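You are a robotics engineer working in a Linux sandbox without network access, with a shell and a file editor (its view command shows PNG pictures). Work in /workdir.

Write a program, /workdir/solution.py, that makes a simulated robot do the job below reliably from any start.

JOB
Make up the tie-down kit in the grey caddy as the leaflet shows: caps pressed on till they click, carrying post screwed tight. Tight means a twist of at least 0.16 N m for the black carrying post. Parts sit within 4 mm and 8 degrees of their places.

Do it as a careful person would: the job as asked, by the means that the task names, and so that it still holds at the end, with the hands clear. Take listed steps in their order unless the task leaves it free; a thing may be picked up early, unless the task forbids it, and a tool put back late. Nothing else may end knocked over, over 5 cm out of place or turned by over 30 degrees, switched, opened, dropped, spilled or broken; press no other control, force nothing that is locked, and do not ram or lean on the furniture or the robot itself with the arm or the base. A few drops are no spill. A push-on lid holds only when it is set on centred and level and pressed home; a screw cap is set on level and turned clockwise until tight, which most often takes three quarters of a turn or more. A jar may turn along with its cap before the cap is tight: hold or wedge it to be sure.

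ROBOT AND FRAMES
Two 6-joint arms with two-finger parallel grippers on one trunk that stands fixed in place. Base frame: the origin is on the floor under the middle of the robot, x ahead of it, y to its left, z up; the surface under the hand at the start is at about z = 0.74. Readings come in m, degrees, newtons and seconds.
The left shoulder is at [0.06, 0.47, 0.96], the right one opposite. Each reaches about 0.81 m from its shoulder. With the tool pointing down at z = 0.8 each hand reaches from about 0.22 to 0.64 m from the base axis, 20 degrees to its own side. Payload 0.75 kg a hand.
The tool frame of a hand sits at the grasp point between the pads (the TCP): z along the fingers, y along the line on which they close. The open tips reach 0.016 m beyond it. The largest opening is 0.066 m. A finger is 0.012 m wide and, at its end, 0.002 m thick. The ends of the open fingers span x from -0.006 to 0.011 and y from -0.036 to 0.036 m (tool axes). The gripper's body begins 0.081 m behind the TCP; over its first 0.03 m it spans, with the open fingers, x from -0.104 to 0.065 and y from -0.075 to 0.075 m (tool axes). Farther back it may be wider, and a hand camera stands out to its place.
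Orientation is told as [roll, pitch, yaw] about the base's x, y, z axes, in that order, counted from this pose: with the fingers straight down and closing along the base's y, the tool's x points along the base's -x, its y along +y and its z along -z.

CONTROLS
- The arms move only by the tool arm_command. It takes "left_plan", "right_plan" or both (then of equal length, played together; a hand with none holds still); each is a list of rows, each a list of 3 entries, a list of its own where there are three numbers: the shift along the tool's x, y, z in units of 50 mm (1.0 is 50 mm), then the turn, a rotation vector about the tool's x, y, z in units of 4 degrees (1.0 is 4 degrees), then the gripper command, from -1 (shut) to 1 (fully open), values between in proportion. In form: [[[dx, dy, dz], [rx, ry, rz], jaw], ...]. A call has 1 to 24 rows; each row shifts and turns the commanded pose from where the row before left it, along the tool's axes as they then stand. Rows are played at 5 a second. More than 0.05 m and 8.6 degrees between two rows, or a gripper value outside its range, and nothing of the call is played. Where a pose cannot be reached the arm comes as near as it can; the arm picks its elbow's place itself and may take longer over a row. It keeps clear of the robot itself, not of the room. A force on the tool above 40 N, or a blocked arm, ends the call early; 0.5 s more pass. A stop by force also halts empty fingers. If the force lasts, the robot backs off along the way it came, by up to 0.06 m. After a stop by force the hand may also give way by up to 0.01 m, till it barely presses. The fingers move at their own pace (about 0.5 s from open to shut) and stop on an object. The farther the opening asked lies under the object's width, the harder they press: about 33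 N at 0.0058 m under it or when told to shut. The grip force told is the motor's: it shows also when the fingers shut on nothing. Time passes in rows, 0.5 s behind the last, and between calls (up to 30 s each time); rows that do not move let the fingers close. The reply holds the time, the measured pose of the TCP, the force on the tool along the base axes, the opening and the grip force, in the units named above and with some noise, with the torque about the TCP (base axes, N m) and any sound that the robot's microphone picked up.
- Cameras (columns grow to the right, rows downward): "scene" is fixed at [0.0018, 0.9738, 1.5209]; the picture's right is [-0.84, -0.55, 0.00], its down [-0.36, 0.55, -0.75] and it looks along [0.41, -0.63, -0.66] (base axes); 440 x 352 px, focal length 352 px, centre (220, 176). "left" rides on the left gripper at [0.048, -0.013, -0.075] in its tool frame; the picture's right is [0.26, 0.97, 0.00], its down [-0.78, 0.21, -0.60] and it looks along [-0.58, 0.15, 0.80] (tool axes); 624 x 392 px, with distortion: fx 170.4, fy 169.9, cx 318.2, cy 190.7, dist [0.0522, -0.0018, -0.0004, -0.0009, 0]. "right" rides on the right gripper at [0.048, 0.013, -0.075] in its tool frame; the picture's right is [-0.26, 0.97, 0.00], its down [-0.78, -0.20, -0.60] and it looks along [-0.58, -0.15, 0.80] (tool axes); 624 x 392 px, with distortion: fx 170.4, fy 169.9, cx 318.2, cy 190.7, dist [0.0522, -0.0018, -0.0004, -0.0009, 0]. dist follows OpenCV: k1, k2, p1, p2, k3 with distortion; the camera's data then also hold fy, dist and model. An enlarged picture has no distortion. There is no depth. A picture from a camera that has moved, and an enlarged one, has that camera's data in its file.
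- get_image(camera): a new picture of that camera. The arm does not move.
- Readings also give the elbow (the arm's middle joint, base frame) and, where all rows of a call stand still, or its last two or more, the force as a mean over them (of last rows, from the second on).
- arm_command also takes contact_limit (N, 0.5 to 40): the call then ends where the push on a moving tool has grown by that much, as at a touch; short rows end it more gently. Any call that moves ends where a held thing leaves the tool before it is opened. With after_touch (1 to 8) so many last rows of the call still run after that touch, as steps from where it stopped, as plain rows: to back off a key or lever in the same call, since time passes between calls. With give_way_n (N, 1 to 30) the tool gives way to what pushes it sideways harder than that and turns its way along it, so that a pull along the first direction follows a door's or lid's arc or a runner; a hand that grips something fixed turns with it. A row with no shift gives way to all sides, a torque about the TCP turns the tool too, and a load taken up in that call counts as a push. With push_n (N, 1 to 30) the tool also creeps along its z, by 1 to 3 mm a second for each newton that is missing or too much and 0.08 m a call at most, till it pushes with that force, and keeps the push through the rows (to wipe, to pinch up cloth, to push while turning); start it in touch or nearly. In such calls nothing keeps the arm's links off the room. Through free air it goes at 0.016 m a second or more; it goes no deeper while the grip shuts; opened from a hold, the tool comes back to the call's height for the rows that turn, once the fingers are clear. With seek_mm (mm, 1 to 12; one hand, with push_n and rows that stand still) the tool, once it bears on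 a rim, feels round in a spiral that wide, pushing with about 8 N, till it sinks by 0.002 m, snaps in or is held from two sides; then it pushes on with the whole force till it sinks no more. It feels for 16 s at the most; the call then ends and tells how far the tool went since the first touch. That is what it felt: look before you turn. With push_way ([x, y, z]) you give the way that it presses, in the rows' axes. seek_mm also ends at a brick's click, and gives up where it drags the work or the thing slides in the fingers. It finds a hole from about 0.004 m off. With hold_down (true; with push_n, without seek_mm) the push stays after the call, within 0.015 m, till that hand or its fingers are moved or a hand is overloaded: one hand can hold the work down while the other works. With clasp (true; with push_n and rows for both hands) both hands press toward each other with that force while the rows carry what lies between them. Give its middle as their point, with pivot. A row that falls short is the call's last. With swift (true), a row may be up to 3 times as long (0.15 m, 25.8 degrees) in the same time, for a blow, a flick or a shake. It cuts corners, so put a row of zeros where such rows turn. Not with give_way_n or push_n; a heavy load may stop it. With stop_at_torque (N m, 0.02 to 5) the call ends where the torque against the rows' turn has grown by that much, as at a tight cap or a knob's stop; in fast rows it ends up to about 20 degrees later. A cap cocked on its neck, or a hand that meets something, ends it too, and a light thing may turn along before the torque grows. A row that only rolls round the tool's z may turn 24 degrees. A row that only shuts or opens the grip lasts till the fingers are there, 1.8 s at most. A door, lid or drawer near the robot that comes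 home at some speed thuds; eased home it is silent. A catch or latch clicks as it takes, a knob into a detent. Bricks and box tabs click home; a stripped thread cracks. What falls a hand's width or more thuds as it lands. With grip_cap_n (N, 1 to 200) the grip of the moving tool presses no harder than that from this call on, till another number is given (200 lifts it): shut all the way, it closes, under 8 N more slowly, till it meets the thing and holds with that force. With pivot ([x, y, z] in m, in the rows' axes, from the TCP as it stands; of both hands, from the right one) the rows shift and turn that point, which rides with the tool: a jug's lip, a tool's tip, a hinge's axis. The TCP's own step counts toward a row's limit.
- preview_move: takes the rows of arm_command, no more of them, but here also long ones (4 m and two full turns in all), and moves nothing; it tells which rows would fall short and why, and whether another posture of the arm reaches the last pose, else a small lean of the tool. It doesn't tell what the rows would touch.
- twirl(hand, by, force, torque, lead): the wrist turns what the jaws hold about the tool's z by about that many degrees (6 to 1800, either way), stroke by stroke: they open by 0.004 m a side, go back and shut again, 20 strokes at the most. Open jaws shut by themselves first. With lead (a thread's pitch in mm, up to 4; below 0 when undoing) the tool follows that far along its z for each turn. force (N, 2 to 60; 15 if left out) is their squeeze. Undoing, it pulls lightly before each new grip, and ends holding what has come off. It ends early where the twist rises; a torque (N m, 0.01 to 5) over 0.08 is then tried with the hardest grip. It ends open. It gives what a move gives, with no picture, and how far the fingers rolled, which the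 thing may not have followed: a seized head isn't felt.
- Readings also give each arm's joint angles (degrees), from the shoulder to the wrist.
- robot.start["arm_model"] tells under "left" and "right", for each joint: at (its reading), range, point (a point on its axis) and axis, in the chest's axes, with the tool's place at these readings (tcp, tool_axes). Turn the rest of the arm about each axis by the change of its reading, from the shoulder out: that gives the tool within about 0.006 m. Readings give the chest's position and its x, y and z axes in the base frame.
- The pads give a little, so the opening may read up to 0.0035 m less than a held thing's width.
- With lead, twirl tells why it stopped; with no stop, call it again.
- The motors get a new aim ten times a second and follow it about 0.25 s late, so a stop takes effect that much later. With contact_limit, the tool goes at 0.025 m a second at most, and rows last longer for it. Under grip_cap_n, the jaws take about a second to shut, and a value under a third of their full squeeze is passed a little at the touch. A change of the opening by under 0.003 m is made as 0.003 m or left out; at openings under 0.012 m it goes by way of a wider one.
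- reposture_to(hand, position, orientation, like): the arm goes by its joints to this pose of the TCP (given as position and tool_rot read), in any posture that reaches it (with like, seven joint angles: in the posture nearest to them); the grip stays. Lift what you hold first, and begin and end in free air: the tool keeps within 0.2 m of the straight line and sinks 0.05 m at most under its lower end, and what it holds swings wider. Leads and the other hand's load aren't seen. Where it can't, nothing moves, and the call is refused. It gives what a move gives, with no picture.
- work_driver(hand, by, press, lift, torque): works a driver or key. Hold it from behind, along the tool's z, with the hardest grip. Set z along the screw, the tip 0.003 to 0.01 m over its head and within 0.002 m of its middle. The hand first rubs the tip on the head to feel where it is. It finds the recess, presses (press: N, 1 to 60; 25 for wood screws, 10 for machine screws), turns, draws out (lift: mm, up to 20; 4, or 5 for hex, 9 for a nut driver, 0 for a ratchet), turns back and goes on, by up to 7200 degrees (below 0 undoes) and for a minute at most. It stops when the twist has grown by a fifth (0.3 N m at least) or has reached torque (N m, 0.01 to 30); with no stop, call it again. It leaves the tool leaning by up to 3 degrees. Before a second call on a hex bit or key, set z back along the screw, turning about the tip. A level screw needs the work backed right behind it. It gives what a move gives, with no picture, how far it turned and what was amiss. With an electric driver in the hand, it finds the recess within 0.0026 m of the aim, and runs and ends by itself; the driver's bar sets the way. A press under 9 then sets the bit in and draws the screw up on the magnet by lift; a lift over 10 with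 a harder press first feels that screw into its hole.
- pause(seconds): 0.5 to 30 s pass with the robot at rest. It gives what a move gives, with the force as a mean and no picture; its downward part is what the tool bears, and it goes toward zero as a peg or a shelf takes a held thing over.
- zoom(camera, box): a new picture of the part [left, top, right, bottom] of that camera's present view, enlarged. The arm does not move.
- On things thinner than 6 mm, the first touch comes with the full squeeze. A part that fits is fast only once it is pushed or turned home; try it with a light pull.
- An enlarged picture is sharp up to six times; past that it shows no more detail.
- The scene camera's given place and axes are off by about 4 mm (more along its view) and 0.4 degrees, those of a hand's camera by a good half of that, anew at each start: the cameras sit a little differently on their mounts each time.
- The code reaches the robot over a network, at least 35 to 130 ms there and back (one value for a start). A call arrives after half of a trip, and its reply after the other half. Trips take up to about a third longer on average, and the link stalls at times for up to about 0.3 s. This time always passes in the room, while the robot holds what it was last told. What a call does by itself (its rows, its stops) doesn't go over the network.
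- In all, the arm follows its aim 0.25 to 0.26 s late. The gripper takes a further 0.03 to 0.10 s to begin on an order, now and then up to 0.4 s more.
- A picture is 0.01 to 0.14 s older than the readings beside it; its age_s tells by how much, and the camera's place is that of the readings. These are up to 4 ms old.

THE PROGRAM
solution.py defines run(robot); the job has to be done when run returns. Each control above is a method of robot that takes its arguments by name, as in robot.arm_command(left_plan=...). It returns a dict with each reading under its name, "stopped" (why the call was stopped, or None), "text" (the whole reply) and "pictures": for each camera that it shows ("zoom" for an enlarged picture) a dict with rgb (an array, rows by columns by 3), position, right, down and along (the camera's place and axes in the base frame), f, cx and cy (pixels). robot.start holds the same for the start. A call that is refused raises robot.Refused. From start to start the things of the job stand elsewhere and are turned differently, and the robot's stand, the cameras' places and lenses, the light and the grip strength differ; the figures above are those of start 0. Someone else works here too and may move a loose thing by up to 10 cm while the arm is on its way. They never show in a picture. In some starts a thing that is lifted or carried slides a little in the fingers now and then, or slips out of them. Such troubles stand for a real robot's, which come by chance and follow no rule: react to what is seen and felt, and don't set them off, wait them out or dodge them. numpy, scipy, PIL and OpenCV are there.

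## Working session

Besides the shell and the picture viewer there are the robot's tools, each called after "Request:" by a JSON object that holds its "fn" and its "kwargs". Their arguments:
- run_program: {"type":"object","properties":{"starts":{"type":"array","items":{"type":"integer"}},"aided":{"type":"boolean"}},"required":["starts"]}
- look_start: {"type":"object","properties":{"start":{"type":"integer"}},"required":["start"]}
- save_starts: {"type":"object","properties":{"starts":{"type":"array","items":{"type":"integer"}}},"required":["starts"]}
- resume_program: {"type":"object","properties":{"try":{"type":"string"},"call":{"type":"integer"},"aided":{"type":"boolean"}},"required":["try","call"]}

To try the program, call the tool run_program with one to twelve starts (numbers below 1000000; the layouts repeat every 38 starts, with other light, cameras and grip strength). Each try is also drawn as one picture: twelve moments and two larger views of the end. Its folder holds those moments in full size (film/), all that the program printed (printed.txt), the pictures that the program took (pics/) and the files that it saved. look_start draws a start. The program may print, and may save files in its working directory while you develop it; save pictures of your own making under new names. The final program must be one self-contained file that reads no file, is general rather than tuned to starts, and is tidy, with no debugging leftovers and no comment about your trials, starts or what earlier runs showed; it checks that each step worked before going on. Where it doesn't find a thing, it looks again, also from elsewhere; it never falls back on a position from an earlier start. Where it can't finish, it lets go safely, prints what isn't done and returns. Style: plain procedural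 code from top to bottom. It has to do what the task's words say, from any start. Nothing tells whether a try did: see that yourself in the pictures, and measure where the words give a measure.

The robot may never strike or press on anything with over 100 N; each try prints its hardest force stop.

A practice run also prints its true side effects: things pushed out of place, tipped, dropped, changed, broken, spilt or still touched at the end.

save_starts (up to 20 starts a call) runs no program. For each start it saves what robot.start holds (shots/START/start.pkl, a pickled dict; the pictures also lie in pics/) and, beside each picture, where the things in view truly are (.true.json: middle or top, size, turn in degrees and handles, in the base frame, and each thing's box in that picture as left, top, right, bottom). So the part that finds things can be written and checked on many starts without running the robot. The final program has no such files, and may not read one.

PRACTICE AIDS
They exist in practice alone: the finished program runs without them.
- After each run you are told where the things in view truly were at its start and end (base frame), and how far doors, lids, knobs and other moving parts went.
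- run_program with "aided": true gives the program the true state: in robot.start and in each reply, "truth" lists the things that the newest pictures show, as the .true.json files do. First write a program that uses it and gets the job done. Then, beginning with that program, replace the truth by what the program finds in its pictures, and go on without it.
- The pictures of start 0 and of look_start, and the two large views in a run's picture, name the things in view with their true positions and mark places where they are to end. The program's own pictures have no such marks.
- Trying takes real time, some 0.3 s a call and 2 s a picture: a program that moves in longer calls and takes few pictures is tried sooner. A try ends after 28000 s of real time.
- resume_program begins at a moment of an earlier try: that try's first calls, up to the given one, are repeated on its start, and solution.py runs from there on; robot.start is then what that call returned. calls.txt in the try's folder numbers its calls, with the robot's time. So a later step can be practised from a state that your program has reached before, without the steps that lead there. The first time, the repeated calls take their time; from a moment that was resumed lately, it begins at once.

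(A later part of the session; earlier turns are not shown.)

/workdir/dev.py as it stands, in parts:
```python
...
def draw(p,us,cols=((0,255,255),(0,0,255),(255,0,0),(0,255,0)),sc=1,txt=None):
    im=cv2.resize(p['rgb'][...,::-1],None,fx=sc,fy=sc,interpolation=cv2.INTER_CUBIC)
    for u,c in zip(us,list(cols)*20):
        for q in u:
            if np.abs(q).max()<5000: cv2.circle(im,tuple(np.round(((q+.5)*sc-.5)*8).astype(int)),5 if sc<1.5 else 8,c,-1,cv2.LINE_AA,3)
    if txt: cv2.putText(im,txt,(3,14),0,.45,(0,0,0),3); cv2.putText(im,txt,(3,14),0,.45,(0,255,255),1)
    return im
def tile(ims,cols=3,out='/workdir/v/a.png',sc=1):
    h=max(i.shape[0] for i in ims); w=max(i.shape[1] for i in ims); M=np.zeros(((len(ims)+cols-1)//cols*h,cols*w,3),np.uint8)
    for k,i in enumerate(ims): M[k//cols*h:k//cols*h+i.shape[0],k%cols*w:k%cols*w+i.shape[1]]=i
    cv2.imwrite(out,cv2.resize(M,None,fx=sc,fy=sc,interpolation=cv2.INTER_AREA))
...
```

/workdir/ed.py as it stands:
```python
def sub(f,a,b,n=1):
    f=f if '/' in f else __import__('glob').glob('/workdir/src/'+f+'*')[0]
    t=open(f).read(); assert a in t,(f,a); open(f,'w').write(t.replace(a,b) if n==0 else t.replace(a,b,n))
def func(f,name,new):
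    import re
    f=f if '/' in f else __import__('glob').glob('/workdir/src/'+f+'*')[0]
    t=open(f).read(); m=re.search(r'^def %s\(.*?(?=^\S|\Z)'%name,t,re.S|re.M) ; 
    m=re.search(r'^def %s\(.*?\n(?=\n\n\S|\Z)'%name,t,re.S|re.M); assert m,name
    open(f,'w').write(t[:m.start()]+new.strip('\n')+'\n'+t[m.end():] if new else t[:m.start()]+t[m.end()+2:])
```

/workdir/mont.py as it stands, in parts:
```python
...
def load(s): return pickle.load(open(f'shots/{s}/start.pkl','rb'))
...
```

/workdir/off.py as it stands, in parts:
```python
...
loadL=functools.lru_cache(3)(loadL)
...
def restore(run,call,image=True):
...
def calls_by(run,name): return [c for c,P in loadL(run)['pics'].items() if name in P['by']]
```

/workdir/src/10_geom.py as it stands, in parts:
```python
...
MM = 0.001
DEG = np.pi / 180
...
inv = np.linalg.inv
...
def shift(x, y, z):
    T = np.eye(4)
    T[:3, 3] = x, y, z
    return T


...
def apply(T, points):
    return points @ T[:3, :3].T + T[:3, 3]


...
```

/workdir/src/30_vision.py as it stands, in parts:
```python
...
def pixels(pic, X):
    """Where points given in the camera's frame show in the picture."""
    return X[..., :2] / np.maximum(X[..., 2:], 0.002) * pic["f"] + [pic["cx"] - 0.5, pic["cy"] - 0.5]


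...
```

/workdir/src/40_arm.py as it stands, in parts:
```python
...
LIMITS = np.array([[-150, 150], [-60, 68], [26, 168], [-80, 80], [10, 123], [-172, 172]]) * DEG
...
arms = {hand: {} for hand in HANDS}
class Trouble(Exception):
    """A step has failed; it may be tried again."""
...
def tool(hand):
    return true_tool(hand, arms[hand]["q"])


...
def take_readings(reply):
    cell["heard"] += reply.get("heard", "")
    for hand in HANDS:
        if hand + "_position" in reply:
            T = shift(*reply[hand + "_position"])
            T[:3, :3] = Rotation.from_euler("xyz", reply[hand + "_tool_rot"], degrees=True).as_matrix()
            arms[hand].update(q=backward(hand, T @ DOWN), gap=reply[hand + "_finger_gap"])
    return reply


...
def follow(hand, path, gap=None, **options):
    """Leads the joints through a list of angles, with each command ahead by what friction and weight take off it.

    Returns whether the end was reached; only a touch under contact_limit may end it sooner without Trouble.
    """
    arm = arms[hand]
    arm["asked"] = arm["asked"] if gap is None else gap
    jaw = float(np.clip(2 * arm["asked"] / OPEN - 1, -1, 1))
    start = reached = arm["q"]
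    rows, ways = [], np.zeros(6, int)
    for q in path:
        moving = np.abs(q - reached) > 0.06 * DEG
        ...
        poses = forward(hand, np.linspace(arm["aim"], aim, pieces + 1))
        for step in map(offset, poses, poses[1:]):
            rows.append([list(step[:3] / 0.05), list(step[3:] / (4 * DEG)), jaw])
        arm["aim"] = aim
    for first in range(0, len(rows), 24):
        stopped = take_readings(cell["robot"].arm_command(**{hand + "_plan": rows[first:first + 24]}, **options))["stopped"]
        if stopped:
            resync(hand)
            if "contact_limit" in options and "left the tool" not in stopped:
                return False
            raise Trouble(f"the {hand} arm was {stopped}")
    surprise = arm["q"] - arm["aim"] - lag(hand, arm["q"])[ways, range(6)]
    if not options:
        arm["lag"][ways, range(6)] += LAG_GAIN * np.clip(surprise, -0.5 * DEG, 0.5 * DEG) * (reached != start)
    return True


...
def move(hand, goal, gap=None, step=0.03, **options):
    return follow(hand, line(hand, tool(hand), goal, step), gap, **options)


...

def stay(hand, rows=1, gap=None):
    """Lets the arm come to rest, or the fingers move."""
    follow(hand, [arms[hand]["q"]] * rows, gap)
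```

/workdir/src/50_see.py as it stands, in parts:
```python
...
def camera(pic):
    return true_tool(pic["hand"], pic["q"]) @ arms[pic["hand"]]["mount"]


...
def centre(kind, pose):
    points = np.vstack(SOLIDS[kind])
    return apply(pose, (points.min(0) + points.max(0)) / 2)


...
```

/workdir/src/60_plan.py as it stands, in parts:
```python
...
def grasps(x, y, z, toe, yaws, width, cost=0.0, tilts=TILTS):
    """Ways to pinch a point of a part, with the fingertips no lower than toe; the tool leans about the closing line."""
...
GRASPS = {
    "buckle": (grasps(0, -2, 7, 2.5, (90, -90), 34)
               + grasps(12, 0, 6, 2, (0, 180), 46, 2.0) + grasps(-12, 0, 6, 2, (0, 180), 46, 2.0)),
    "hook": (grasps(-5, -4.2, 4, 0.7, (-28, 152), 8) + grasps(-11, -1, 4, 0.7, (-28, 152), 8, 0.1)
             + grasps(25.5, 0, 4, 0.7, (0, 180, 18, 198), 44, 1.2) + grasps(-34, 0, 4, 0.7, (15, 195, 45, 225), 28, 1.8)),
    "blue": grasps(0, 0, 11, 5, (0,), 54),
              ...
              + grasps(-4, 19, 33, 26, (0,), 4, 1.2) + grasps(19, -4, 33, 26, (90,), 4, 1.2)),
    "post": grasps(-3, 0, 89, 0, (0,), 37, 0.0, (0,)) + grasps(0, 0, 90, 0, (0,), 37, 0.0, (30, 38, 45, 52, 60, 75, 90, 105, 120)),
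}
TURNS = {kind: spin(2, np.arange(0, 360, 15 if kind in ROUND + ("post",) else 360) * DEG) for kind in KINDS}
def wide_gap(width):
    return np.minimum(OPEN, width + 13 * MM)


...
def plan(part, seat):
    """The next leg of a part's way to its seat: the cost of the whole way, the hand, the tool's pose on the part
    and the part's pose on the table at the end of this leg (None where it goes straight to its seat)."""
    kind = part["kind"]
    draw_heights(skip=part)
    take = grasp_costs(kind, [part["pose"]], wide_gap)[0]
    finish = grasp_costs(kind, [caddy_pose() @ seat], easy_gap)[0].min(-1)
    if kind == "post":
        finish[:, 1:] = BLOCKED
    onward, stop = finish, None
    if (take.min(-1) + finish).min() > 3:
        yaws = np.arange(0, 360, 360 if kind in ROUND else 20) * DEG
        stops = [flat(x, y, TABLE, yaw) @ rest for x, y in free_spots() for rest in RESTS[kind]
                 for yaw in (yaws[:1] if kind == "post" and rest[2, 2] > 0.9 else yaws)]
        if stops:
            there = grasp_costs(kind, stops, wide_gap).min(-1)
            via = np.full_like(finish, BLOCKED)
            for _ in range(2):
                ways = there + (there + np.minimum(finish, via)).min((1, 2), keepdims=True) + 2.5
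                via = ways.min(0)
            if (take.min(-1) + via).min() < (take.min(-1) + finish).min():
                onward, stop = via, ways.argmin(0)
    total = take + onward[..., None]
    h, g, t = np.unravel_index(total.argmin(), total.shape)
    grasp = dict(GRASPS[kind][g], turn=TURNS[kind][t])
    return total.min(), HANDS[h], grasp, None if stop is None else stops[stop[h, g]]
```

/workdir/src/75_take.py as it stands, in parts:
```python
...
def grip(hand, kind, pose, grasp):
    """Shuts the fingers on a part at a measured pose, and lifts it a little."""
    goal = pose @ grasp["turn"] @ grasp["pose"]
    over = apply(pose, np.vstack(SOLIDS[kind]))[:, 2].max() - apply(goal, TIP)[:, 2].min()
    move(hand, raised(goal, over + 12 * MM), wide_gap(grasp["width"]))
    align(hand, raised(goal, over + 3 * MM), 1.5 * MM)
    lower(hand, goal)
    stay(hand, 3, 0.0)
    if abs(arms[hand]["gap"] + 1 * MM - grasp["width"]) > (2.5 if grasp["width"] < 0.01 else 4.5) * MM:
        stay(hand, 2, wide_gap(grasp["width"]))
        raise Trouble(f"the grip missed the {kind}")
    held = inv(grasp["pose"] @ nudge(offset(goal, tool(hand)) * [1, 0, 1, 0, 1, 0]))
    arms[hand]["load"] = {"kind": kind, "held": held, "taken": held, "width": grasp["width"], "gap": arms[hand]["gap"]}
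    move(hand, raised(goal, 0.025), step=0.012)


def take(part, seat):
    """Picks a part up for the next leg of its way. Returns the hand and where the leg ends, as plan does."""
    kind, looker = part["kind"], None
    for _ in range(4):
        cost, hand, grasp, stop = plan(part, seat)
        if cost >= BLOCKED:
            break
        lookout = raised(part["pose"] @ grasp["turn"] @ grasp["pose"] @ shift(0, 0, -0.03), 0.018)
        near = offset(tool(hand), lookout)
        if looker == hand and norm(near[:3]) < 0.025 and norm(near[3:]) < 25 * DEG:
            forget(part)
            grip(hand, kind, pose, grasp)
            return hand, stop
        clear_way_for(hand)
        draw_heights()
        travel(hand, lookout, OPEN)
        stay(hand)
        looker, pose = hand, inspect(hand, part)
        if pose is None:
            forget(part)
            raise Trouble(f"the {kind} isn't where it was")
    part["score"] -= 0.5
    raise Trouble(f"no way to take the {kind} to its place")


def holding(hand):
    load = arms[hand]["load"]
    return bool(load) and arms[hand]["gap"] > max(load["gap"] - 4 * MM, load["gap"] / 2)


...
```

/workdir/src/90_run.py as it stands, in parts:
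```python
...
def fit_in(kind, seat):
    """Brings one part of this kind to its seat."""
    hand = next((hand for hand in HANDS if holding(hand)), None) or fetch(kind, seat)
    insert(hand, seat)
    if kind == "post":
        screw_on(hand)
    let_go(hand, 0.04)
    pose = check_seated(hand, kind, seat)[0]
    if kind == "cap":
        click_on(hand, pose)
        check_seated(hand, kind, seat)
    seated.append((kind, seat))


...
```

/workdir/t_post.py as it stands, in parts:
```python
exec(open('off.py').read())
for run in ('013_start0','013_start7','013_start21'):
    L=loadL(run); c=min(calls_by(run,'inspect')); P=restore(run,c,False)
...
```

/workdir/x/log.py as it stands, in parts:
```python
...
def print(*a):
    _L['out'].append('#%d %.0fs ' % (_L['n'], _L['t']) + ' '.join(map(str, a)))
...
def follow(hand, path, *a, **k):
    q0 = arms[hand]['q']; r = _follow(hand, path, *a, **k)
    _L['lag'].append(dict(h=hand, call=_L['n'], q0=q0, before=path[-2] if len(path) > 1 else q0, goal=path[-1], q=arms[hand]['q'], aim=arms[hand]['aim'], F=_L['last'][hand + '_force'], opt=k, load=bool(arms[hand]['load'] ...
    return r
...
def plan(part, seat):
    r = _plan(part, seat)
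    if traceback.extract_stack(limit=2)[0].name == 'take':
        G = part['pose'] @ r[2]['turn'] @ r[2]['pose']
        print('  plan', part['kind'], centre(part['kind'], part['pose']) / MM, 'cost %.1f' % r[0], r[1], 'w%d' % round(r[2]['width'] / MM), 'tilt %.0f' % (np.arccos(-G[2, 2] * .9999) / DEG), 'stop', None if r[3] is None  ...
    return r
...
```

View /workdir/runs/014_start0/film.png

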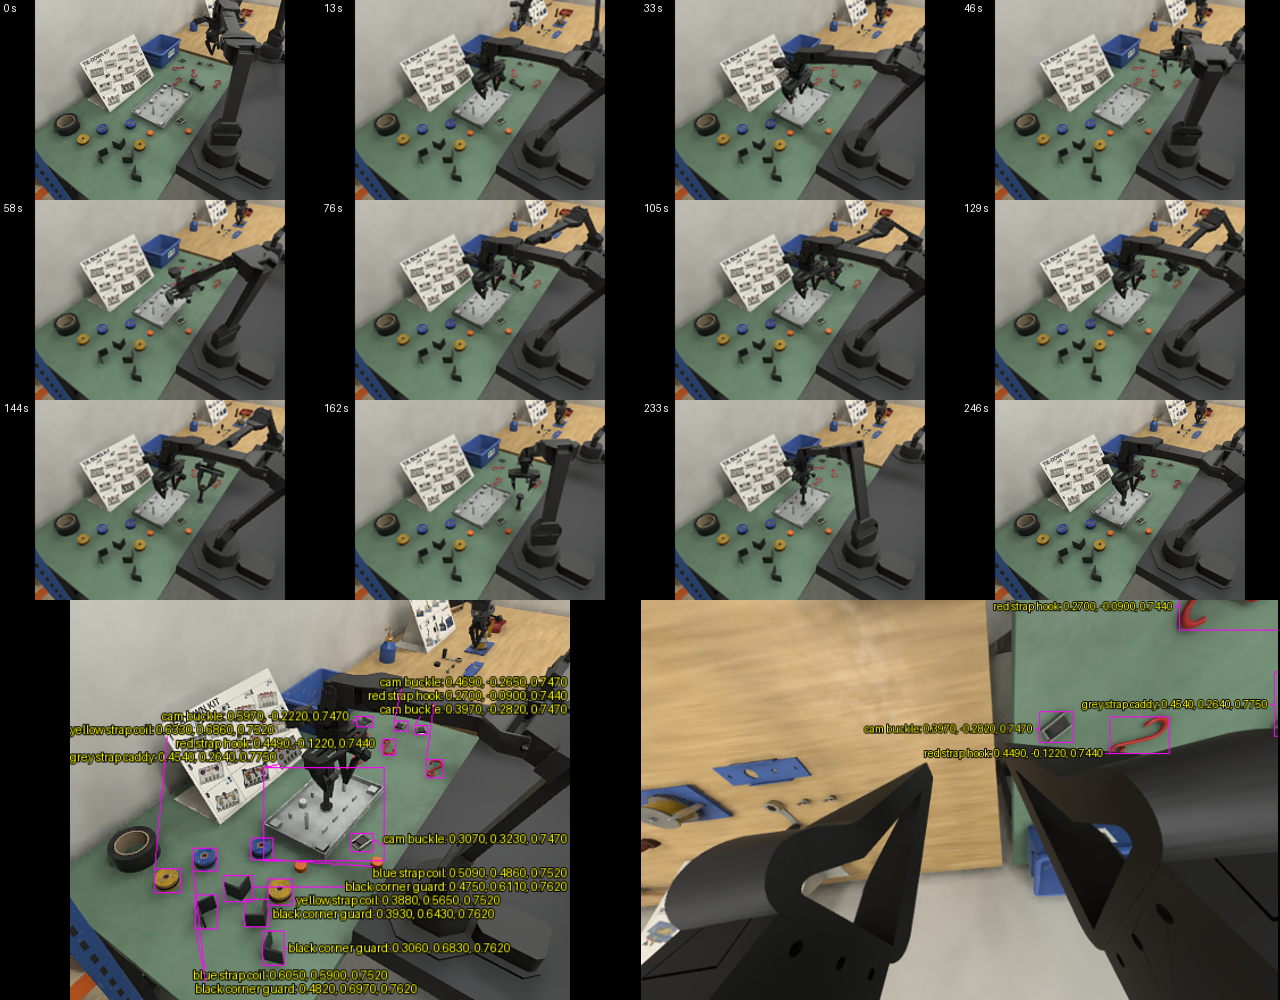

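```bash
cd /workdir && python3 - <<'E'
import pickle
L=pickle.load(open('runs/014_start0/L.pkl','rb'))
for c in (127,129,131):
    print(c,'\n'.join(l for l in L['calls'][c-1][2]['text'].splitlines() if not l.startswith(('right','chest'))))
L=pickle.load(open('runs/014_start7/L.pkl','rb'))
for c in (129,131):
    print(c,'\n'.join(l for l in L['calls'][c-1][2]['text'].splitlines() if not l.startswith(('right','chest'))))
E
python3 vl.py 014_start0 108 122 130 141; ls runs/014_start0 runs/014_start0/film
```

```text
127 t: 183.9
left_position: [0.4529, 0.2641, 0.8581]
left_tool_rot: [1.2, 1.1, -28.0]
left_force: [0.6, -0.6, 6.0]
left_ft_torque: [-0.08, -0.14, -0.01]
left_finger_gap: 0.0385
left_gripper_force: 33.3
left_joint angles: [28.2, 26.0, 0.0, 93.0, -1.4, 62.2, 0.8]
left_elbow: [0.223, 0.382, 1.2031]
129 t: 185.8
left_position: [0.4531, 0.264, 0.858]
left_tool_rot: [1.3, 1.0, -28.1]
left_force: [-3.6, 3.2, 16.7]
left_mean force: [-3.77, 3.29, 17.15]
left_ft_torque: [-0.09, 0.4, 0.03]
left_finger_gap: 0.0385
left_gripper_force: 33.5
left_joint angles: [28.2, 26.0, 0.0, 93.0, -1.5, 62.0, 0.8]
left_elbow: [0.223, 0.382, 1.2031]
left joints allow a turn about the tool's z of: [170.0, -170.0]
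131 t: 233.0
left_position: [0.4563, 0.2602, 0.8738]
left_tool_rot: [1.2, -0.2, 2.5]
left_force: [0.4, -0.8, 3.2]
left_mean force: [0.6, -0.6, 3.31]
left_ft_torque: [0.01, 0.01, -0.01]
left_finger_gap: 0.0
left_gripper_force: 4.6
left_joint angles: [28.4, 25.0, 0.0, 91.3, -1.2, 64.1, 31.4]
left_elbow: [0.2189, 0.384, 1.207]
fingers rolled: 330.0
strokes: 3
stopped: the grip shut on nothing
129 t: 193.0
left_position: [0.4957, 0.2849, 0.86]
left_tool_rot: [1.2, 0.3, -16.8]
left_force: [-6.3, 2.1, 15.1]
left_mean force: [-5.64, 3.58, 14.09]
left_ft_torque: [-0.4, 0.33, -0.01]
left_finger_gap: 0.0382
left_gripper_force: 25.1
left_joint angles: [23.5, 30.6, 0.0, 84.7, -1.3, 65.2, 7.2]
left_elbow: [0.247, 0.3891, 1.188]
left joints allow a turn about the tool's z of: [180.0, -160.0]
131 t: 226.6
left_position: [0.499, 0.2837, 0.8746]
left_tool_rot: [1.4, 0.4, 4.1]
left_force: [-0.7, -0.2, 0.6]
left_mean force: [-2.35, 1.18, -0.11]
left_ft_torque: [-0.02, 0.06, 0.02]
left_finger_gap: 0.0
left_gripper_force: 20.5
left_joint angles: [23.4, 30.4, 0.0, 82.0, -1.1, 68.6, 27.9]
left_elbow: [0.246, 0.3891, 1.1889]
fingers rolled: 160.0
strokes: 2
stopped: the grip shut on nothing
runs/014_start0:
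L.pkl
calls.txt
film
film.png
map69.png
out.txt
pics
printed.txt
solution.py

runs/014_start0/film:
00_0s.png
01_13s.png
02_33s.png
03_46s.png
04_58s.png
05_76s.png
06_105s.png
07_129s.png
08_144s.png
09_162s.png
10_233s.png
11_246s.png
```

View /workdir/v/a.png

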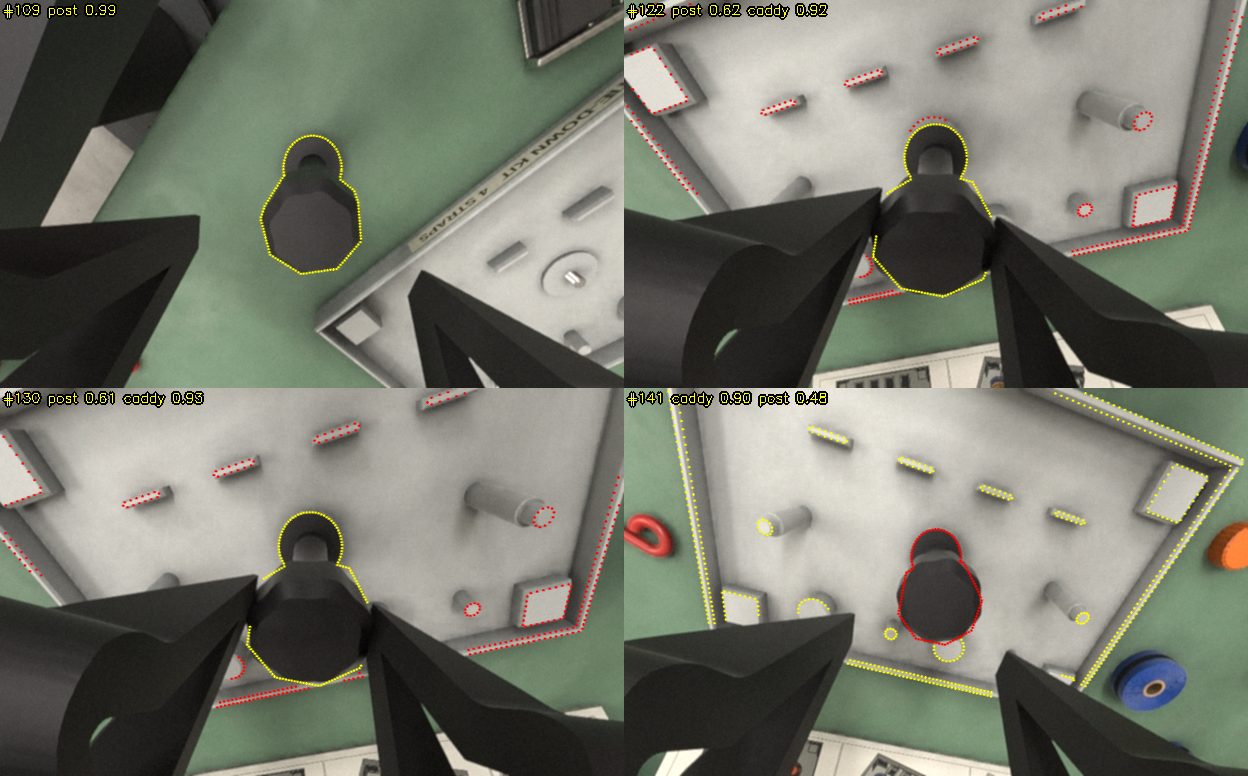

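```bash
cd /workdir && python3 - <<'E'
import pickle,glob
names={}
for f in glob.glob('runs/01[34]*/L.pkl'):
    L=pickle.load(open(f,'rb'))
    for c,(n,k,r) in enumerate(L['calls']):
        for t in r.get('truth') or []: names.setdefault(t['name'],[0,t])[0]+=1
for k,v in names.items(): print(k,v[0], v[1] if 'post' in k or 'cap' in k else '')
E
cat > solution.py <<'E'
import numpy as np
def run(robot):
    out=[]
    def go(tag,rows,**k):
        r=robot.arm_command(left_plan=rows,**k)
        out.append('%s t%.0f j6 %.1f pos %s F %s T %s gap %.1f %s %s'%(tag,r['t'],r['left_joint angles'][6],np.round(np.array(r['left_position'])*1000,1),r['left_force'],r['left_ft_torque'][2],r['left_finger_gap']*1000,r.get('heard',''),(r['stopped'] or '')[:90]))
        return r
    r=go('rest',[[[0,0,-0.05],[0,0,0],-1]]*1)
    done=False
    for stroke in range(4):
        for k in range(4 if stroke==0 else 8):
            r=go('turn',[[[0,0,0.001],[0,0,2.0],-1]]*5,stop_at_torque=0.25)
            if r['stopped']: done=True; break
        robot.zoom(camera='left',box=[160,100,480,300])
        if done: break
        go('open',[[[0,0,0],[0,0,0],0.7]]*2)
        go('back',[[[0,0,0],[0,0,-315/4/15],0.7]]*15)
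        go('shut',[[[0,0,0],[0,0,0],-1]]*3)
    go('stay',[[[0,0,0],[0,0,0],-1]]*3)
    for k in range(4): go('more',[[[0,0,0],[0,0,.25],-1]]*2)
    go('open',[[[0,0,0],[0,0,0],0.9]]*3)
    go('up',[[[0,0,-.2],[0,0,0],0.9]]*5)
    robot.zoom(camera='left',box=[160,100,480,300])
    open('out.txt','w').write('\n'.join(out))
E
```

```text
grey strap caddy 1383 
black corner guard 5532 
blue strap coil 2766 
red strap hook 5532 
cam buckle 4149 
yellow strap coil 2766 
```

Request:
{"fn": "resume_program", "kwargs": {"try": "014_start0", "call": 130, "aided": true}}

```text
start 0: the program ran to its end; ended at 269 s after 53 calls; force stops 0; side effects: none; picture: runs/015_start0/film.png
truly, at the start (base frame, m): grey strap caddy middle [0.454, 0.263, 0.775], turned -91.0 degrees; black corner guard middle [0.393, 0.643, 0.762], turned -57.0 degrees; blue strap coil middle [0.605, 0.59, 0.752], turned 178.0 degrees; red strap hook middle [0.497, 0.027, 0.744], turned -86.0 degrees; cam buckle middle [0.307, 0.323, 0.747], turned -15.0 degrees; black corner guard middle [0.482, 0.697, 0.762], turned 155.0 degrees; blue strap coil middle [0.509, 0.486, 0.752], turned -109.0 degrees; red strap hook middle [0.449, -0.122, 0.744], turned 124.0 degrees; cam buckle middle [0.397, -0.282, 0.747], turned -144.0 degrees; black corner guard middle [0.306, 0.683, 0.762], turned -162.0 degrees; yellow strap coil middle [0.633, 0.686, 0.752], turned -20.0 degrees; red strap hook middle [0.27, -0.09, 0.744], turned -87.0 degrees; cam buckle middle [0.597, -0.222, 0.747], turned -102.0 degrees; black corner guard middle [0.475, 0.611, 0.762], turned -82.0 degrees; yellow strap coil middle [0.388, 0.565, 0.752], turned 2.0 degrees; red strap hook middle [0.572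, -0.12, 0.744], turned 48.0 degrees
truly, at the end (base frame, m): grey strap caddy middle [0.452, 0.263, 0.775], turned -91.0 degrees; black corner guard middle [0.393, 0.643, 0.762], turned -57.0 degrees; blue strap coil middle [0.605, 0.59, 0.752], turned 178.0 degrees; red strap hook middle [0.497, 0.027, 0.744], turned -86.0 degrees; cam buckle middle [0.307, 0.323, 0.747], turned -15.0 degrees; black corner guard middle [0.482, 0.697, 0.762], turned 155.0 degrees; blue strap coil middle [0.509, 0.486, 0.752], turned -109.0 degrees; red strap hook middle [0.449, -0.122, 0.744], turned 124.0 degrees; cam buckle middle [0.397, -0.282, 0.747], turned -144.0 degrees; black corner guard middle [0.306, 0.683, 0.762], turned -162.0 degrees; yellow strap coil middle [0.633, 0.686, 0.752], turned -20.0 degrees; red strap hook middle [0.27, -0.09, 0.744], turned -87.0 degrees; cam buckle middle [0.597, -0.222, 0.747], turned -102.0 degrees; black corner guard middle [0.475, 0.611, 0.762], turned -82.0 degrees; yellow strap coil middle [0.388, 0.565, 0.752], turned 2.0 degrees; red strap hook middle [0.572, -0.12, 0.744], turned 48.0 degrees
```

```bash
cd /workdir && cat runs/015_start0/out.txt; python3 - <<'E'
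import cv2,glob,numpy as np
fs=sorted(glob.glob('/workdir/runs/015_start0/pics/*zoom.png'))[-6:]
ims=[cv2.resize(cv2.imread(f),None,fx=.6,fy=.6) for f in fs]
while len(ims)%3: ims.append(ims[0]*0)
cv2.imwrite('/workdir/v/a.png',np.vstack([np.hstack(ims[i:i+3]) for i in range(0,len(ims),3)]))
E
```

```text
rest t187 j6 0.8 pos [452.9 263.9 858.1] F [-8.0, 5.6, 11.7] T 0.02 gap 38.5  
turn t188 j6 -38.6 pos [454.3 264.8 858.1] F [-1.3, 1.1, 11.3] T 0.06 gap 38.5  
turn t190 j6 -79.0 pos [455.6 264.7 857.9] F [0.1, 1.5, 12.8] T 0.03 gap 38.5  
turn t191 j6 -118.7 pos [456.2 263.9 857.7] F [2.3, -0.8, 11.3] T 0.05 gap 38.5  
turn t193 j6 -158.7 pos [456.2 262.5 857.7] F [0.3, -0.3, 6.4] T 0.03 gap 38.5  
open t195 j6 -158.8 pos [456.2 262.5 857.8] F [-0.7, 0.0, 0.2] T 0.01 gap 56.5  
back t198 j6 155.2 pos [453.3 262.4 852.8] F [-2.5, 1.3, 0.6] T -0.01 gap 56.5  
shut t200 j6 155.7 pos [453.7 262.9 852.8] F [-0.4, 1.2, 3.0] T -0.01 gap 38.4  
turn t201 j6 116.3 pos [454.2 263.  852.5] F [0.1, 0.5, 4.8] T 0.03 gap 38.5  
turn t203 j6 76.6 pos [454.4 262.7 852.4] F [-0.8, 2.1, 0.4] T 0.05 gap 38.5  
turn t205 j6 36.4 pos [454.3 262.7 852.2] F [0.2, -0.4, 5.0] T 0.05 gap 38.5  
turn t206 j6 -3.8 pos [454.3 262.6 852.1] F [-1.5, 0.9, 2.7] T 0.05 gap 38.4  
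turn t208 j6 -43.6 pos [454.2 262.1 852.3] F [-1.8, 0.8, 5.0] T 0.06 gap 38.4  
turn t210 j6 -83.5 pos [454.2 262.1 852.1] F [-1.8, 1.4, 6.7] T 0.03 gap 38.4  
turn t211 j6 -123.3 pos [454.  262.2 851.8] F [-2.0, 2.5, 9.9] T 0.05 gap 38.5  
turn t213 j6 -163.4 pos [453.8 262.5 851.6] F [-1.0, 0.8, 11.3] T 0.06 gap 38.4  
open t215 j6 -163.9 pos [453.7 262.5 851.8] F [-0.8, 0.8, 0.3] T 0.02 gap 56.4  
back t219 j6 150.0 pos [453.1 261.7 849.1] F [-2.5, 1.3, 0.0] T 0.0 gap 56.4  
shut t220 j6 150.6 pos [453.5 262.5 849.4] F [0.6, -0.9, 5.2] T 0.02 gap 38.5  
turn t222 j6 111.7 pos [453.7 262.4 849.4] F [-3.0, 0.3, 1.8] T 0.09 gap 38.5  
turn t223 j6 71.6 pos [453.7 262.4 849.2] F [-3.3, 0.9, 1.6] T -0.02 gap 38.5  
turn t225 j6 31.6 pos [453.6 262.5 849. ] F [-0.1, 0.7, 5.5] T 0.06 gap 38.5  
turn t227 j6 -8.5 pos [453.7 262.6 848.7] F [-1.2, -0.2, 5.8] T 0.09 gap 38.5  
turn t228 j6 -48.5 pos [453.8 262.5 848.5] F [-0.1, -1.6, 3.6] T 0.06 gap 38.5  
turn t230 j6 -88.7 pos [453.8 262.4 848.3] F [-4.1, 0.9, 4.1] T 0.07 gap 38.5  
turn t231 j6 -128.4 pos [453.8 262.2 848.1] F [-3.0, 1.3, 8.8] T 0.06 gap 38.5  
turn t233 j6 -168.5 pos [453.8 262.3 847.9] F [-1.5, 0.8, 9.6] T 0.08 gap 38.5  
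open t236 j6 -168.6 pos [453.7 262.2 848.1] F [-0.6, 0.7, -0.7] T -0.02 gap 56.5  
back t239 j6 145.0 pos [453.1 261.7 843.5] F [2.4, -1.2, 2.0] T 0.0 gap 56.5  
shut t240 j6 145.6 pos [452.9 262.5 842.6] F [0.0, 0.8, 1.5] T 0.04 gap 38.0  
turn t242 j6 106.2 pos [453.  262.5 842.6] F [-2.7, 1.0, 2.9] T 0.0 gap 38.0  
turn t244 j6 66.2 pos [452.9 262.6 842.4] F [-1.2, 0.7, 3.3] T 0.0 gap 38.0  
turn t245 j6 26.2 pos [452.7 263.  842.1] F [-3.2, 0.7, 2.0] T 0.09 gap 38.0  
turn t247 j6 -13.6 pos [452.8 263.1 841.8] F [-1.9, -0.5, 3.6] T 0.12 gap 38.0  
turn t248 j6 -53.8 pos [453.1 263.  841.7] F [-2.3, 0.4, 4.9] T 0.05 gap 37.8  
turn t250 j6 -93.6 pos [453.3 262.8 841.5] F [0.2, 1.3, 4.6] T 0.03 gap 37.8  
turn t252 j6 -133.5 pos [453.1 262.6 841.3] F [-1.7, 1.1, -0.3] T 0.04 gap 37.8  
turn t253 j6 -173.7 pos [453.5 262.7 841.2] F [2.0, -1.2, 6.5] T 0.05 gap 37.8  
open t255 j6 -173.8 pos [453.4 262.6 841.3] F [-0.8, 0.1, -0.6] T -0.04 gap 55.8  
back t259 j6 139.9 pos [452.7 262.1 839.8] F [1.0, -0.3, 1.5] T 0.0 gap 55.8  
shut t260 j6 140.6 pos [453.1 262.2 839.7] F [-0.9, 1.6, 0.1] T -0.09 gap 37.0  
stay t262 j6 140.6 pos [453.2 262.2 839.7] F [-2.1, 1.2, 2.5] T -0.06 gap 37.0  
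more t263 j6 139.6 pos [453.2 262.3 839.6] F [-0.6, 0.6, 4.7] T 0.09 gap 36.9  
more t264 j6 137.0 pos [453.2 262.2 839.6] F [-2.6, 1.7, 2.4] T 0.02 gap 36.9  
more t265 j6 135.1 pos [452.9 262.3 839.8] F [-2.9, 0.8, 2.6] T 0.03 gap 36.9  
more t266 j6 133.1 pos [452.9 262.3 839.8] F [-2.8, 1.7, 2.8] T 0.04 gap 36.9  
open t267 j6 133.0 pos [452.9 262.6 839.6] F [0.0, 0.4, 0.7] T 0.05 gap 62.9  
up t268 j6 132.9 pos [449.2 264.9 870.1] F [1.2, 0.8, -3.4] T -0.02 gap 62.9  
```

View /workdir/v/a.png

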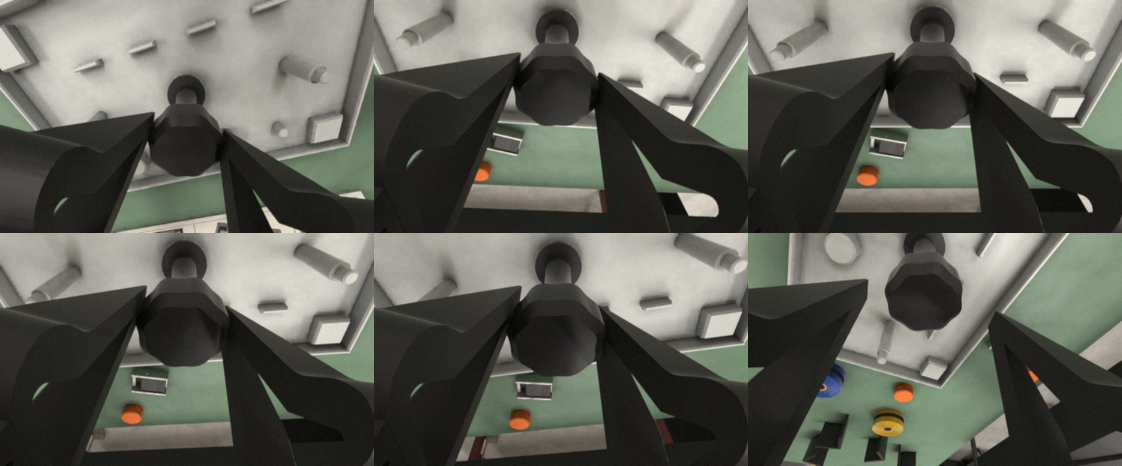

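```bash
cd /workdir && cat > solution.py <<'E'
import numpy as np
def run(robot):
    out=[]
    def go(tag,rows,**k):
        r=robot.arm_command(left_plan=rows,**k)
        if tag: out.append('%s t%.0f j6 %.1f pos %s F %s T %s gap %.1f %s %s'%(tag,r['t'],r['left_joint angles'][6],np.round(np.array(r['left_position'])*1000,1),r['left_force'],r['left_ft_torque'][2],r['left_finger_gap']*1000,r.get('heard',''),(r['stopped'] or '')[:190]))
        return r
    done=False
    for stroke in range(9):
        for k in range(1 if stroke==0 else 2):
            r=go('turn',[[[0,0,0],[0,0,2.0],-1]]*20,stop_at_torque=0.25)
            if r['stopped']: done=True; break
        if done: break
        go('',[[[0,0,0],[0,0,0],0.7]]*2)
        go('',[[[0,0,0],[0,0,-320/4/15],0.7]]*15)
        go('shut',[[[0,0,0],[0,0,0],-1]]*3)
    go('stay',[[[0,0,0],[0,0,0],-1]]*3)
    go('slow',[[[0,0,0],[0,0,.5],-1]]*15,stop_at_torque=0.3)
    go('stay',[[[0,0,0],[0,0,0],-1]]*3)
    for k in range(12): go('more',[[[0,0,0],[0,0,.25],-1]]*2)
    go('open',[[[0,0,0],[0,0,0],0.9]]*3)
    go('up',[[[0,0,-.2],[0,0,0],0.9]]*5)
    robot.zoom(camera='left',box=[160,100,480,300])
    open('out.txt','w').write('\n'.join(out))
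E
```

```text
(no output)
```

Request:
{"fn": "resume_program", "kwargs": {"try": "014_start0", "call": 130}}

```text
start 0: the program ran to its end; ended at 279 s after 43 calls; force stops 0; side effects: none; picture: runs/016_start0/film.png
truly, at the start (base frame, m): grey strap caddy middle [0.454, 0.263, 0.775], turned -91.0 degrees; black corner guard middle [0.393, 0.643, 0.762], turned -57.0 degrees; blue strap coil middle [0.605, 0.59, 0.752], turned 178.0 degrees; red strap hook middle [0.497, 0.027, 0.744], turned -86.0 degrees; cam buckle middle [0.307, 0.323, 0.747], turned -15.0 degrees; black corner guard middle [0.482, 0.697, 0.762], turned 155.0 degrees; blue strap coil middle [0.509, 0.486, 0.752], turned -109.0 degrees; red strap hook middle [0.449, -0.122, 0.744], turned 124.0 degrees; cam buckle middle [0.397, -0.282, 0.747], turned -144.0 degrees; black corner guard middle [0.306, 0.683, 0.762], turned -162.0 degrees; yellow strap coil middle [0.633, 0.686, 0.752], turned -20.0 degrees; red strap hook middle [0.27, -0.09, 0.744], turned -87.0 degrees; cam buckle middle [0.597, -0.222, 0.747], turned -102.0 degrees; black corner guard middle [0.475, 0.611, 0.762], turned -82.0 degrees; yellow strap coil middle [0.388, 0.565, 0.752], turned 2.0 degrees; red strap hook middle [0.572, -0.12, 0.744], turned 48.0 degrees
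truly, at the end (base frame, m): grey strap caddy middle [0.451, 0.266, 0.775], turned -118.0 degrees; black corner guard middle [0.393, 0.643, 0.762], turned -57.0 degrees; blue strap coil middle [0.605, 0.59, 0.752], turned 178.0 degrees; red strap hook middle [0.497, 0.027, 0.744], turned -86.0 degrees; cam buckle middle [0.307, 0.323, 0.747], turned -15.0 degrees; black corner guard middle [0.482, 0.697, 0.762], turned 155.0 degrees; blue strap coil middle [0.509, 0.486, 0.752], turned -109.0 degrees; red strap hook middle [0.449, -0.122, 0.744], turned 124.0 degrees; cam buckle middle [0.397, -0.282, 0.747], turned -144.0 degrees; black corner guard middle [0.306, 0.683, 0.762], turned -162.0 degrees; yellow strap coil middle [0.633, 0.686, 0.752], turned -20.0 degrees; red strap hook middle [0.27, -0.09, 0.744], turned -87.0 degrees; cam buckle middle [0.597, -0.222, 0.747], turned -102.0 degrees; black corner guard middle [0.475, 0.611, 0.762], turned -82.0 degrees; yellow strap coil middle [0.388, 0.565, 0.752], turned 2.0 degrees; red strap hook middle [0.572, -0.12, 0.744], turned 48.0 degrees
```

```bash
cd /workdir && cat runs/016_start0/out.txt
```

```text
turn t190 j6 -158.7 pos [456.2 262.4 857.8] F [1.1, 0.0, 4.7] T 0.03 gap 38.5  
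shut t197 j6 160.7 pos [453.2 263.3 851.3] F [-3.1, 2.1, -0.2] T -0.01 gap 38.4  
turn t202 j6 1.5 pos [453.2 262.8 850.5] F [-1.4, -0.6, 1.6] T 0.07 gap 38.4  
turn t206 j6 -158.9 pos [452.4 262.8 850.1] F [0.8, -0.7, 0.5] T 0.05 gap 38.4  
shut t213 j6 160.6 pos [451.8 263.6 848.9] F [-0.5, 1.2, 1.9] T 0.0 gap 38.4  
turn t217 j6 1.1 pos [451.9 262.2 848.7] F [-3.7, -0.8, -0.3] T 0.05 gap 38.4  
turn t222 j6 -158.8 pos [451.7 263.4 847.9] F [-1.6, 0.4, -0.2] T 0.09 gap 38.4  
shut t228 j6 160.4 pos [451.5 263.6 847.8] F [-3.2, 2.2, -0.1] T -0.03 gap 38.5  
turn t233 j6 1.3 pos [451.6 263.2 847.8] F [-2.4, -0.1, -0.1] T 0.08 gap 38.5  
turn t237 j6 -158.4 pos [451.1 264.4 847.5] F [-2.5, 1.6, -1.2] T 0.07 gap 38.5  
shut t243 j6 160.4 pos [451.9 263.6 847.6] F [-0.8, 0.7, 0.4] T -0.04 gap 38.5  
turn t248 j6 1.2 pos [451.2 264.4 847. ] F [-1.3, 0.7, 1.2] T 0.07 gap 38.5  
turn t253 j6 -158.6 pos [451.6 263.5 846.5] F [-2.6, 2.7, 0.0] T 0.17 gap 38.5  
shut t259 j6 160.2 pos [451.1 262.8 846.8] F [-0.9, 0.0, -0.6] T 0.01 gap 38.5  
turn t260 j6 152.0 pos [451.1 262.6 846.8] F [-1.8, 0.1, -0.1] T -0.32 gap 38.5  stopped in row 3 (left hand): the torque grew by the amount asked; the commanded pose is now the measured one
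stay t261 j6 152.2 pos [451.1 262.6 846.8] F [-0.8, 0.8, -0.4] T -0.32 gap 38.5  
slow t263 j6 148.2 pos [451.1 262.6 846.7] F [-1.8, -0.6, 0.8] T -0.03 gap 38.5  stopped in row 4 (left hand): the torque grew by the amount asked; the commanded pose is now the measured one
stay t264 j6 148.3 pos [451.1 262.6 846.7] F [-2.3, 0.0, 0.0] T 0.02 gap 38.5  
more t265 j6 148.2 pos [451.1 262.6 846.7] F [-1.0, -1.5, 0.1] T 0.31 gap 38.5  
more t266 j6 146.9 pos [451.1 262.6 846.7] F [-1.4, -0.6, -0.5] T 0.56 gap 38.5  
more t267 j6 145.1 pos [451.3 263.1 846.7] F [-1.7, 1.0, -0.7] T 0.63 gap 38.5  
more t268 j6 143.3 pos [451.3 263.1 846.7] F [-1.5, 0.4, -0.2] T 0.54 gap 38.5  
more t269 j6 140.5 pos [451.4 263.3 846.7] F [-2.6, 2.4, 0.1] T 0.41 gap 38.5  
more t270 j6 139.0 pos [451.7 263.6 846.8] F [1.9, -0.8, 0.1] T 0.55 gap 38.5  
more t271 j6 137.2 pos [451.8 263.7 846.8] F [-2.2, 0.5, 1.0] T 0.56 gap 38.5  
more t272 j6 135.4 pos [451.8 263.8 846.8] F [0.8, -1.3, -0.2] T 0.64 gap 38.5  
more t273 j6 132.9 pos [451.8 263.9 846.8] F [-1.3, 0.5, 0.2] T 0.5 gap 38.5  
more t274 j6 130.6 pos [451.9 263.9 846.8] F [-1.5, 0.6, -0.5] T 0.5 gap 38.5  
more t275 j6 128.4 pos [451.8 264.1 846.8] F [-1.3, 1.1, -1.8] T 0.39 gap 38.6  
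more t276 j6 126.6 pos [451.8 264.3 846.7] F [-2.0, 1.4, 0.3] T 0.46 gap 38.6  
open t277 j6 124.4 pos [451.9 264.2 846.8] F [-0.8, 1.4, -0.8] T 0.04 gap 62.6  
up t279 j6 124.6 pos [448.7 263.6 883.4] F [-0.6, -0.1, -3.5] T 0.0 gap 62.6  
```

```bash
cd /workdir && sed -n '148,153p' runs/016_start0/calls.txt | cut -c1-100; cat > solution.py <<'E'
import numpy as np
def run(robot):
    out=[]
    def go(tag,rows,**k):
        r=robot.arm_command(left_plan=rows,**k)
        if tag: out.append('%s j6 %.1f T %s %s %s'%(tag,r['left_joint angles'][6],r['left_ft_torque'][2],r.get('heard',''),(r['stopped'] or '')[:50]))
        return r
    go('turn',[[[0,0,0],[0,0,2.0],-1]]*15)
    for k in range(26):
        r=go('more',[[[0,0,0],[0,0,.25],-1]]*2)
        if r['left_ft_torque'][2]>.45: break
    open('out.txt','w').write(' | '.join(out))
E
```

```text
148 242.0 s arm_command
149 243.4 s arm_command
150 248.0 s arm_command
151 252.6 s arm_command
152 253.8 s arm_command
153 257.3 s arm_command
```

Request:
{"fn": "resume_program", "kwargs": {"try": "016_start0", "call": 150}}

```text
start 0: the program ran to its end; ended at 276 s after 25 calls; force stops 0; side effects: kit post is still touched; picture: runs/017_start0/film.png
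truly, at the start (base frame, m): grey strap caddy middle [0.454, 0.263, 0.775], turned -91.0 degrees; black corner guard middle [0.393, 0.643, 0.762], turned -57.0 degrees; blue strap coil middle [0.605, 0.59, 0.752], turned 178.0 degrees; red strap hook middle [0.497, 0.027, 0.744], turned -86.0 degrees; cam buckle middle [0.307, 0.323, 0.747], turned -15.0 degrees; black corner guard middle [0.482, 0.697, 0.762], turned 155.0 degrees; blue strap coil middle [0.509, 0.486, 0.752], turned -109.0 degrees; red strap hook middle [0.449, -0.122, 0.744], turned 124.0 degrees; cam buckle middle [0.397, -0.282, 0.747], turned -144.0 degrees; black corner guard middle [0.306, 0.683, 0.762], turned -162.0 degrees; yellow strap coil middle [0.633, 0.686, 0.752], turned -20.0 degrees; red strap hook middle [0.27, -0.09, 0.744], turned -87.0 degrees; cam buckle middle [0.597, -0.222, 0.747], turned -102.0 degrees; black corner guard middle [0.475, 0.611, 0.762], turned -82.0 degrees; yellow strap coil middle [0.388, 0.565, 0.752], turned 2.0 degrees; red strap hook middle [0.572, -0.12, 0.744], turned 48.0 degrees
truly, at the end (base frame, m): grey strap caddy middle [0.451, 0.265, 0.775], turned -93.0 degrees; black corner guard middle [0.393, 0.643, 0.762], turned -57.0 degrees; blue strap coil middle [0.605, 0.59, 0.752], turned 178.0 degrees; cam buckle middle [0.307, 0.323, 0.747], turned -15.0 degrees; black corner guard middle [0.482, 0.697, 0.762], turned 155.0 degrees; blue strap coil middle [0.509, 0.486, 0.752], turned -109.0 degrees; red strap hook middle [0.449, -0.122, 0.744], turned 124.0 degrees; cam buckle middle [0.397, -0.282, 0.747], turned -144.0 degrees; black corner guard middle [0.306, 0.683, 0.762], turned -162.0 degrees; yellow strap coil middle [0.633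, 0.686, 0.752], turned -20.0 degrees; red strap hook middle [0.27, -0.09, 0.744], turned -87.0 degrees; cam buckle middle [0.597, -0.222, 0.747], turned -102.0 degrees; black corner guard middle [0.475, 0.611, 0.762], turned -82.0 degrees; yellow strap coil middle [0.388, 0.565, 0.752], turned 2.0 degrees; red strap hook middle [0.572, -0.12, 0.744], turned 48.0 degrees; cam buckle middle [0.469, -0.265, 0.747], turned -177.0 degrees
```

```bash
cd /workdir && cat runs/017_start0/out.txt
```

```text
turn j6 -118.8 T 0.02   | more j6 -121.2 T -0.01   | more j6 -123.1 T 0.07   | more j6 -124.7 T 0.07   | more j6 -126.8 T 0.05   | more j6 -128.7 T 0.1   | more j6 -130.9 T 0.1   | more j6 -132.7 T 0.07   | more j6 -134.8 T 0.07   | more j6 -136.7 T 0.08   | more j6 -138.7 T 0.1   | more j6 -141.0 T 0.07   | more j6 -142.4 T 0.16   | more j6 -144.4 T 0.17   | more j6 -146.6 T 0.19   | more j6 -148.2 T 0.23   | more j6 -150.1 T 0.24   | more j6 -151.9 T 0.29   | more j6 -153.8 T 0.29   | more j6 -155.7 T 0.34   | more j6 -157.6 T 0.3   | more j6 -159.7 T 0.35   | more j6 -162.1 T 0.26   | more j6 -163.8 T 0.35   | more j6 -164.6 T 0.6  
```

```bash
cd /workdir && python3 - <<'E'
from ed import *
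sub('60','grasp = dict(GRASPS[kind][g], turn=TURNS[kind][t])','grasp = dict(GRASPS[kind][g], pose=TURNS[kind][t] @ GRASPS[kind][g]["pose"])')
sub('75','pose @ grasp["turn"] @ grasp','pose @ grasp')
sub('75','part["pose"] @ grasp["turn"] @ grasp','part["pose"] @ grasp')
sub('x/log.py',"@ r[2]['turn'] ","")
sub('60','grasps(-3, 0, 89, 0, (0,), 37, 0.0, (0,)) + grasps(0, 0, 90, 0, (0,), 37,','grasps(-3, 0, 87, 0, (0,), 39.5, 0.0, (0,)) + grasps(0, 0, 90, 0, (0,), 39.5,')
sub('40','gap=reply[hand + "_finger_gap"])','gap=reply[hand + "_finger_gap"], twist=reply[hand + "_ft_torque"][2])')
sub('40','''only a touch under contact_limit may end it sooner without Trouble.''','''only a stop that the options ask for may end it sooner without Trouble.''')
sub('40','''if "contact_limit" in options and "left the tool" not in stopped:''','''if options and "left the tool" not in stopped:''')
sub('40','''def stay(hand''','''def roll(hand, angle, pace, **options):
    """Turns only the last joint, to this angle and by so much a row."""
    q, start = arms[hand]["q"], arms[hand]["aim"][5]
    angles = np.linspace(start, angle, int(abs(angle - start) / pace) + 2)[1:]
    return follow(hand, [np.r_[q[:5], a] for a in angles], **options)


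def stay(hand''')
func('80','screw_on','''
def tighten(hand):
    """Turns on in small steps; returns whether the twist has come to about twice the 0.16 N m that count as tight."""
    twists = [0.0, 0.0]
    while len(twists) < 26 and arms[hand]["aim"][5] < LIMITS[5, 1]:
        roll(hand, arms[hand]["aim"][5] + 1.5 * DEG, 2 * DEG)
        twists.append(arms[hand]["twist"])
        if np.mean(twists[-3:]) > 0.3 or twists[-1] > 0.45:
            return True
    return False


def screw_on(hand):
    """Turns the post that stands on its stud clockwise, stroke by stroke, till it is tight."""
    arm, top = arms[hand], tool(hand)[2, 3]
    for stroke in range(1, 12):
        while arm["q"][5] < 130 * DEG:
            free = roll(hand, min(arm["q"][5] + 90 * DEG, 135 * DEG), 4 * DEG, stop_at_torque=0.15)
            if (not free or arm["twist"] > 0.17) and tighten(hand):
                return
        place = tool(hand)
        stay(hand, 2, wide_gap(arm["load"]["width"]))
        roll(hand, -165 * DEG, 8 * DEG)
        move(hand, shift(*place[:2, 3] - tool(hand)[:2, 3], top - min(stroke * 1.2, 7) * MM - tool(hand)[2, 3]) @ tool(hand))
        stay(hand, 3, 0.0)
        if not holding(hand):
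            break
    raise Trouble("the post didn't get tight")
''')
E
cat > t_g.py <<'E'
exec(open('off.py').read())
ims=[]
for run in ('013_start0','013_start7','013_start21'):
    L=loadL(run)
    for c in calls_by(run,'inspect'):
        P=L['pics'][c]
        if P['part']['kind']=='guard':
            p=restore(run,c); u=pixels(p,apply(inv(camera(p)),centre('guard',P['part']['pose']))).astype(int)
            im=draw(p,[]); u=np.clip(u,[110,110],[514,278]); im=im[u[1]-110:u[1]+110,u[0]-110:u[0]+110].copy()
            cv2.putText(im,f'{run[-2:]} {c}',(3,14),0,.45,(0,255,255),1); ims.append(im)
tile(ims[:15],5)
E
python3 t_g.py
```

```text
(no output)
```

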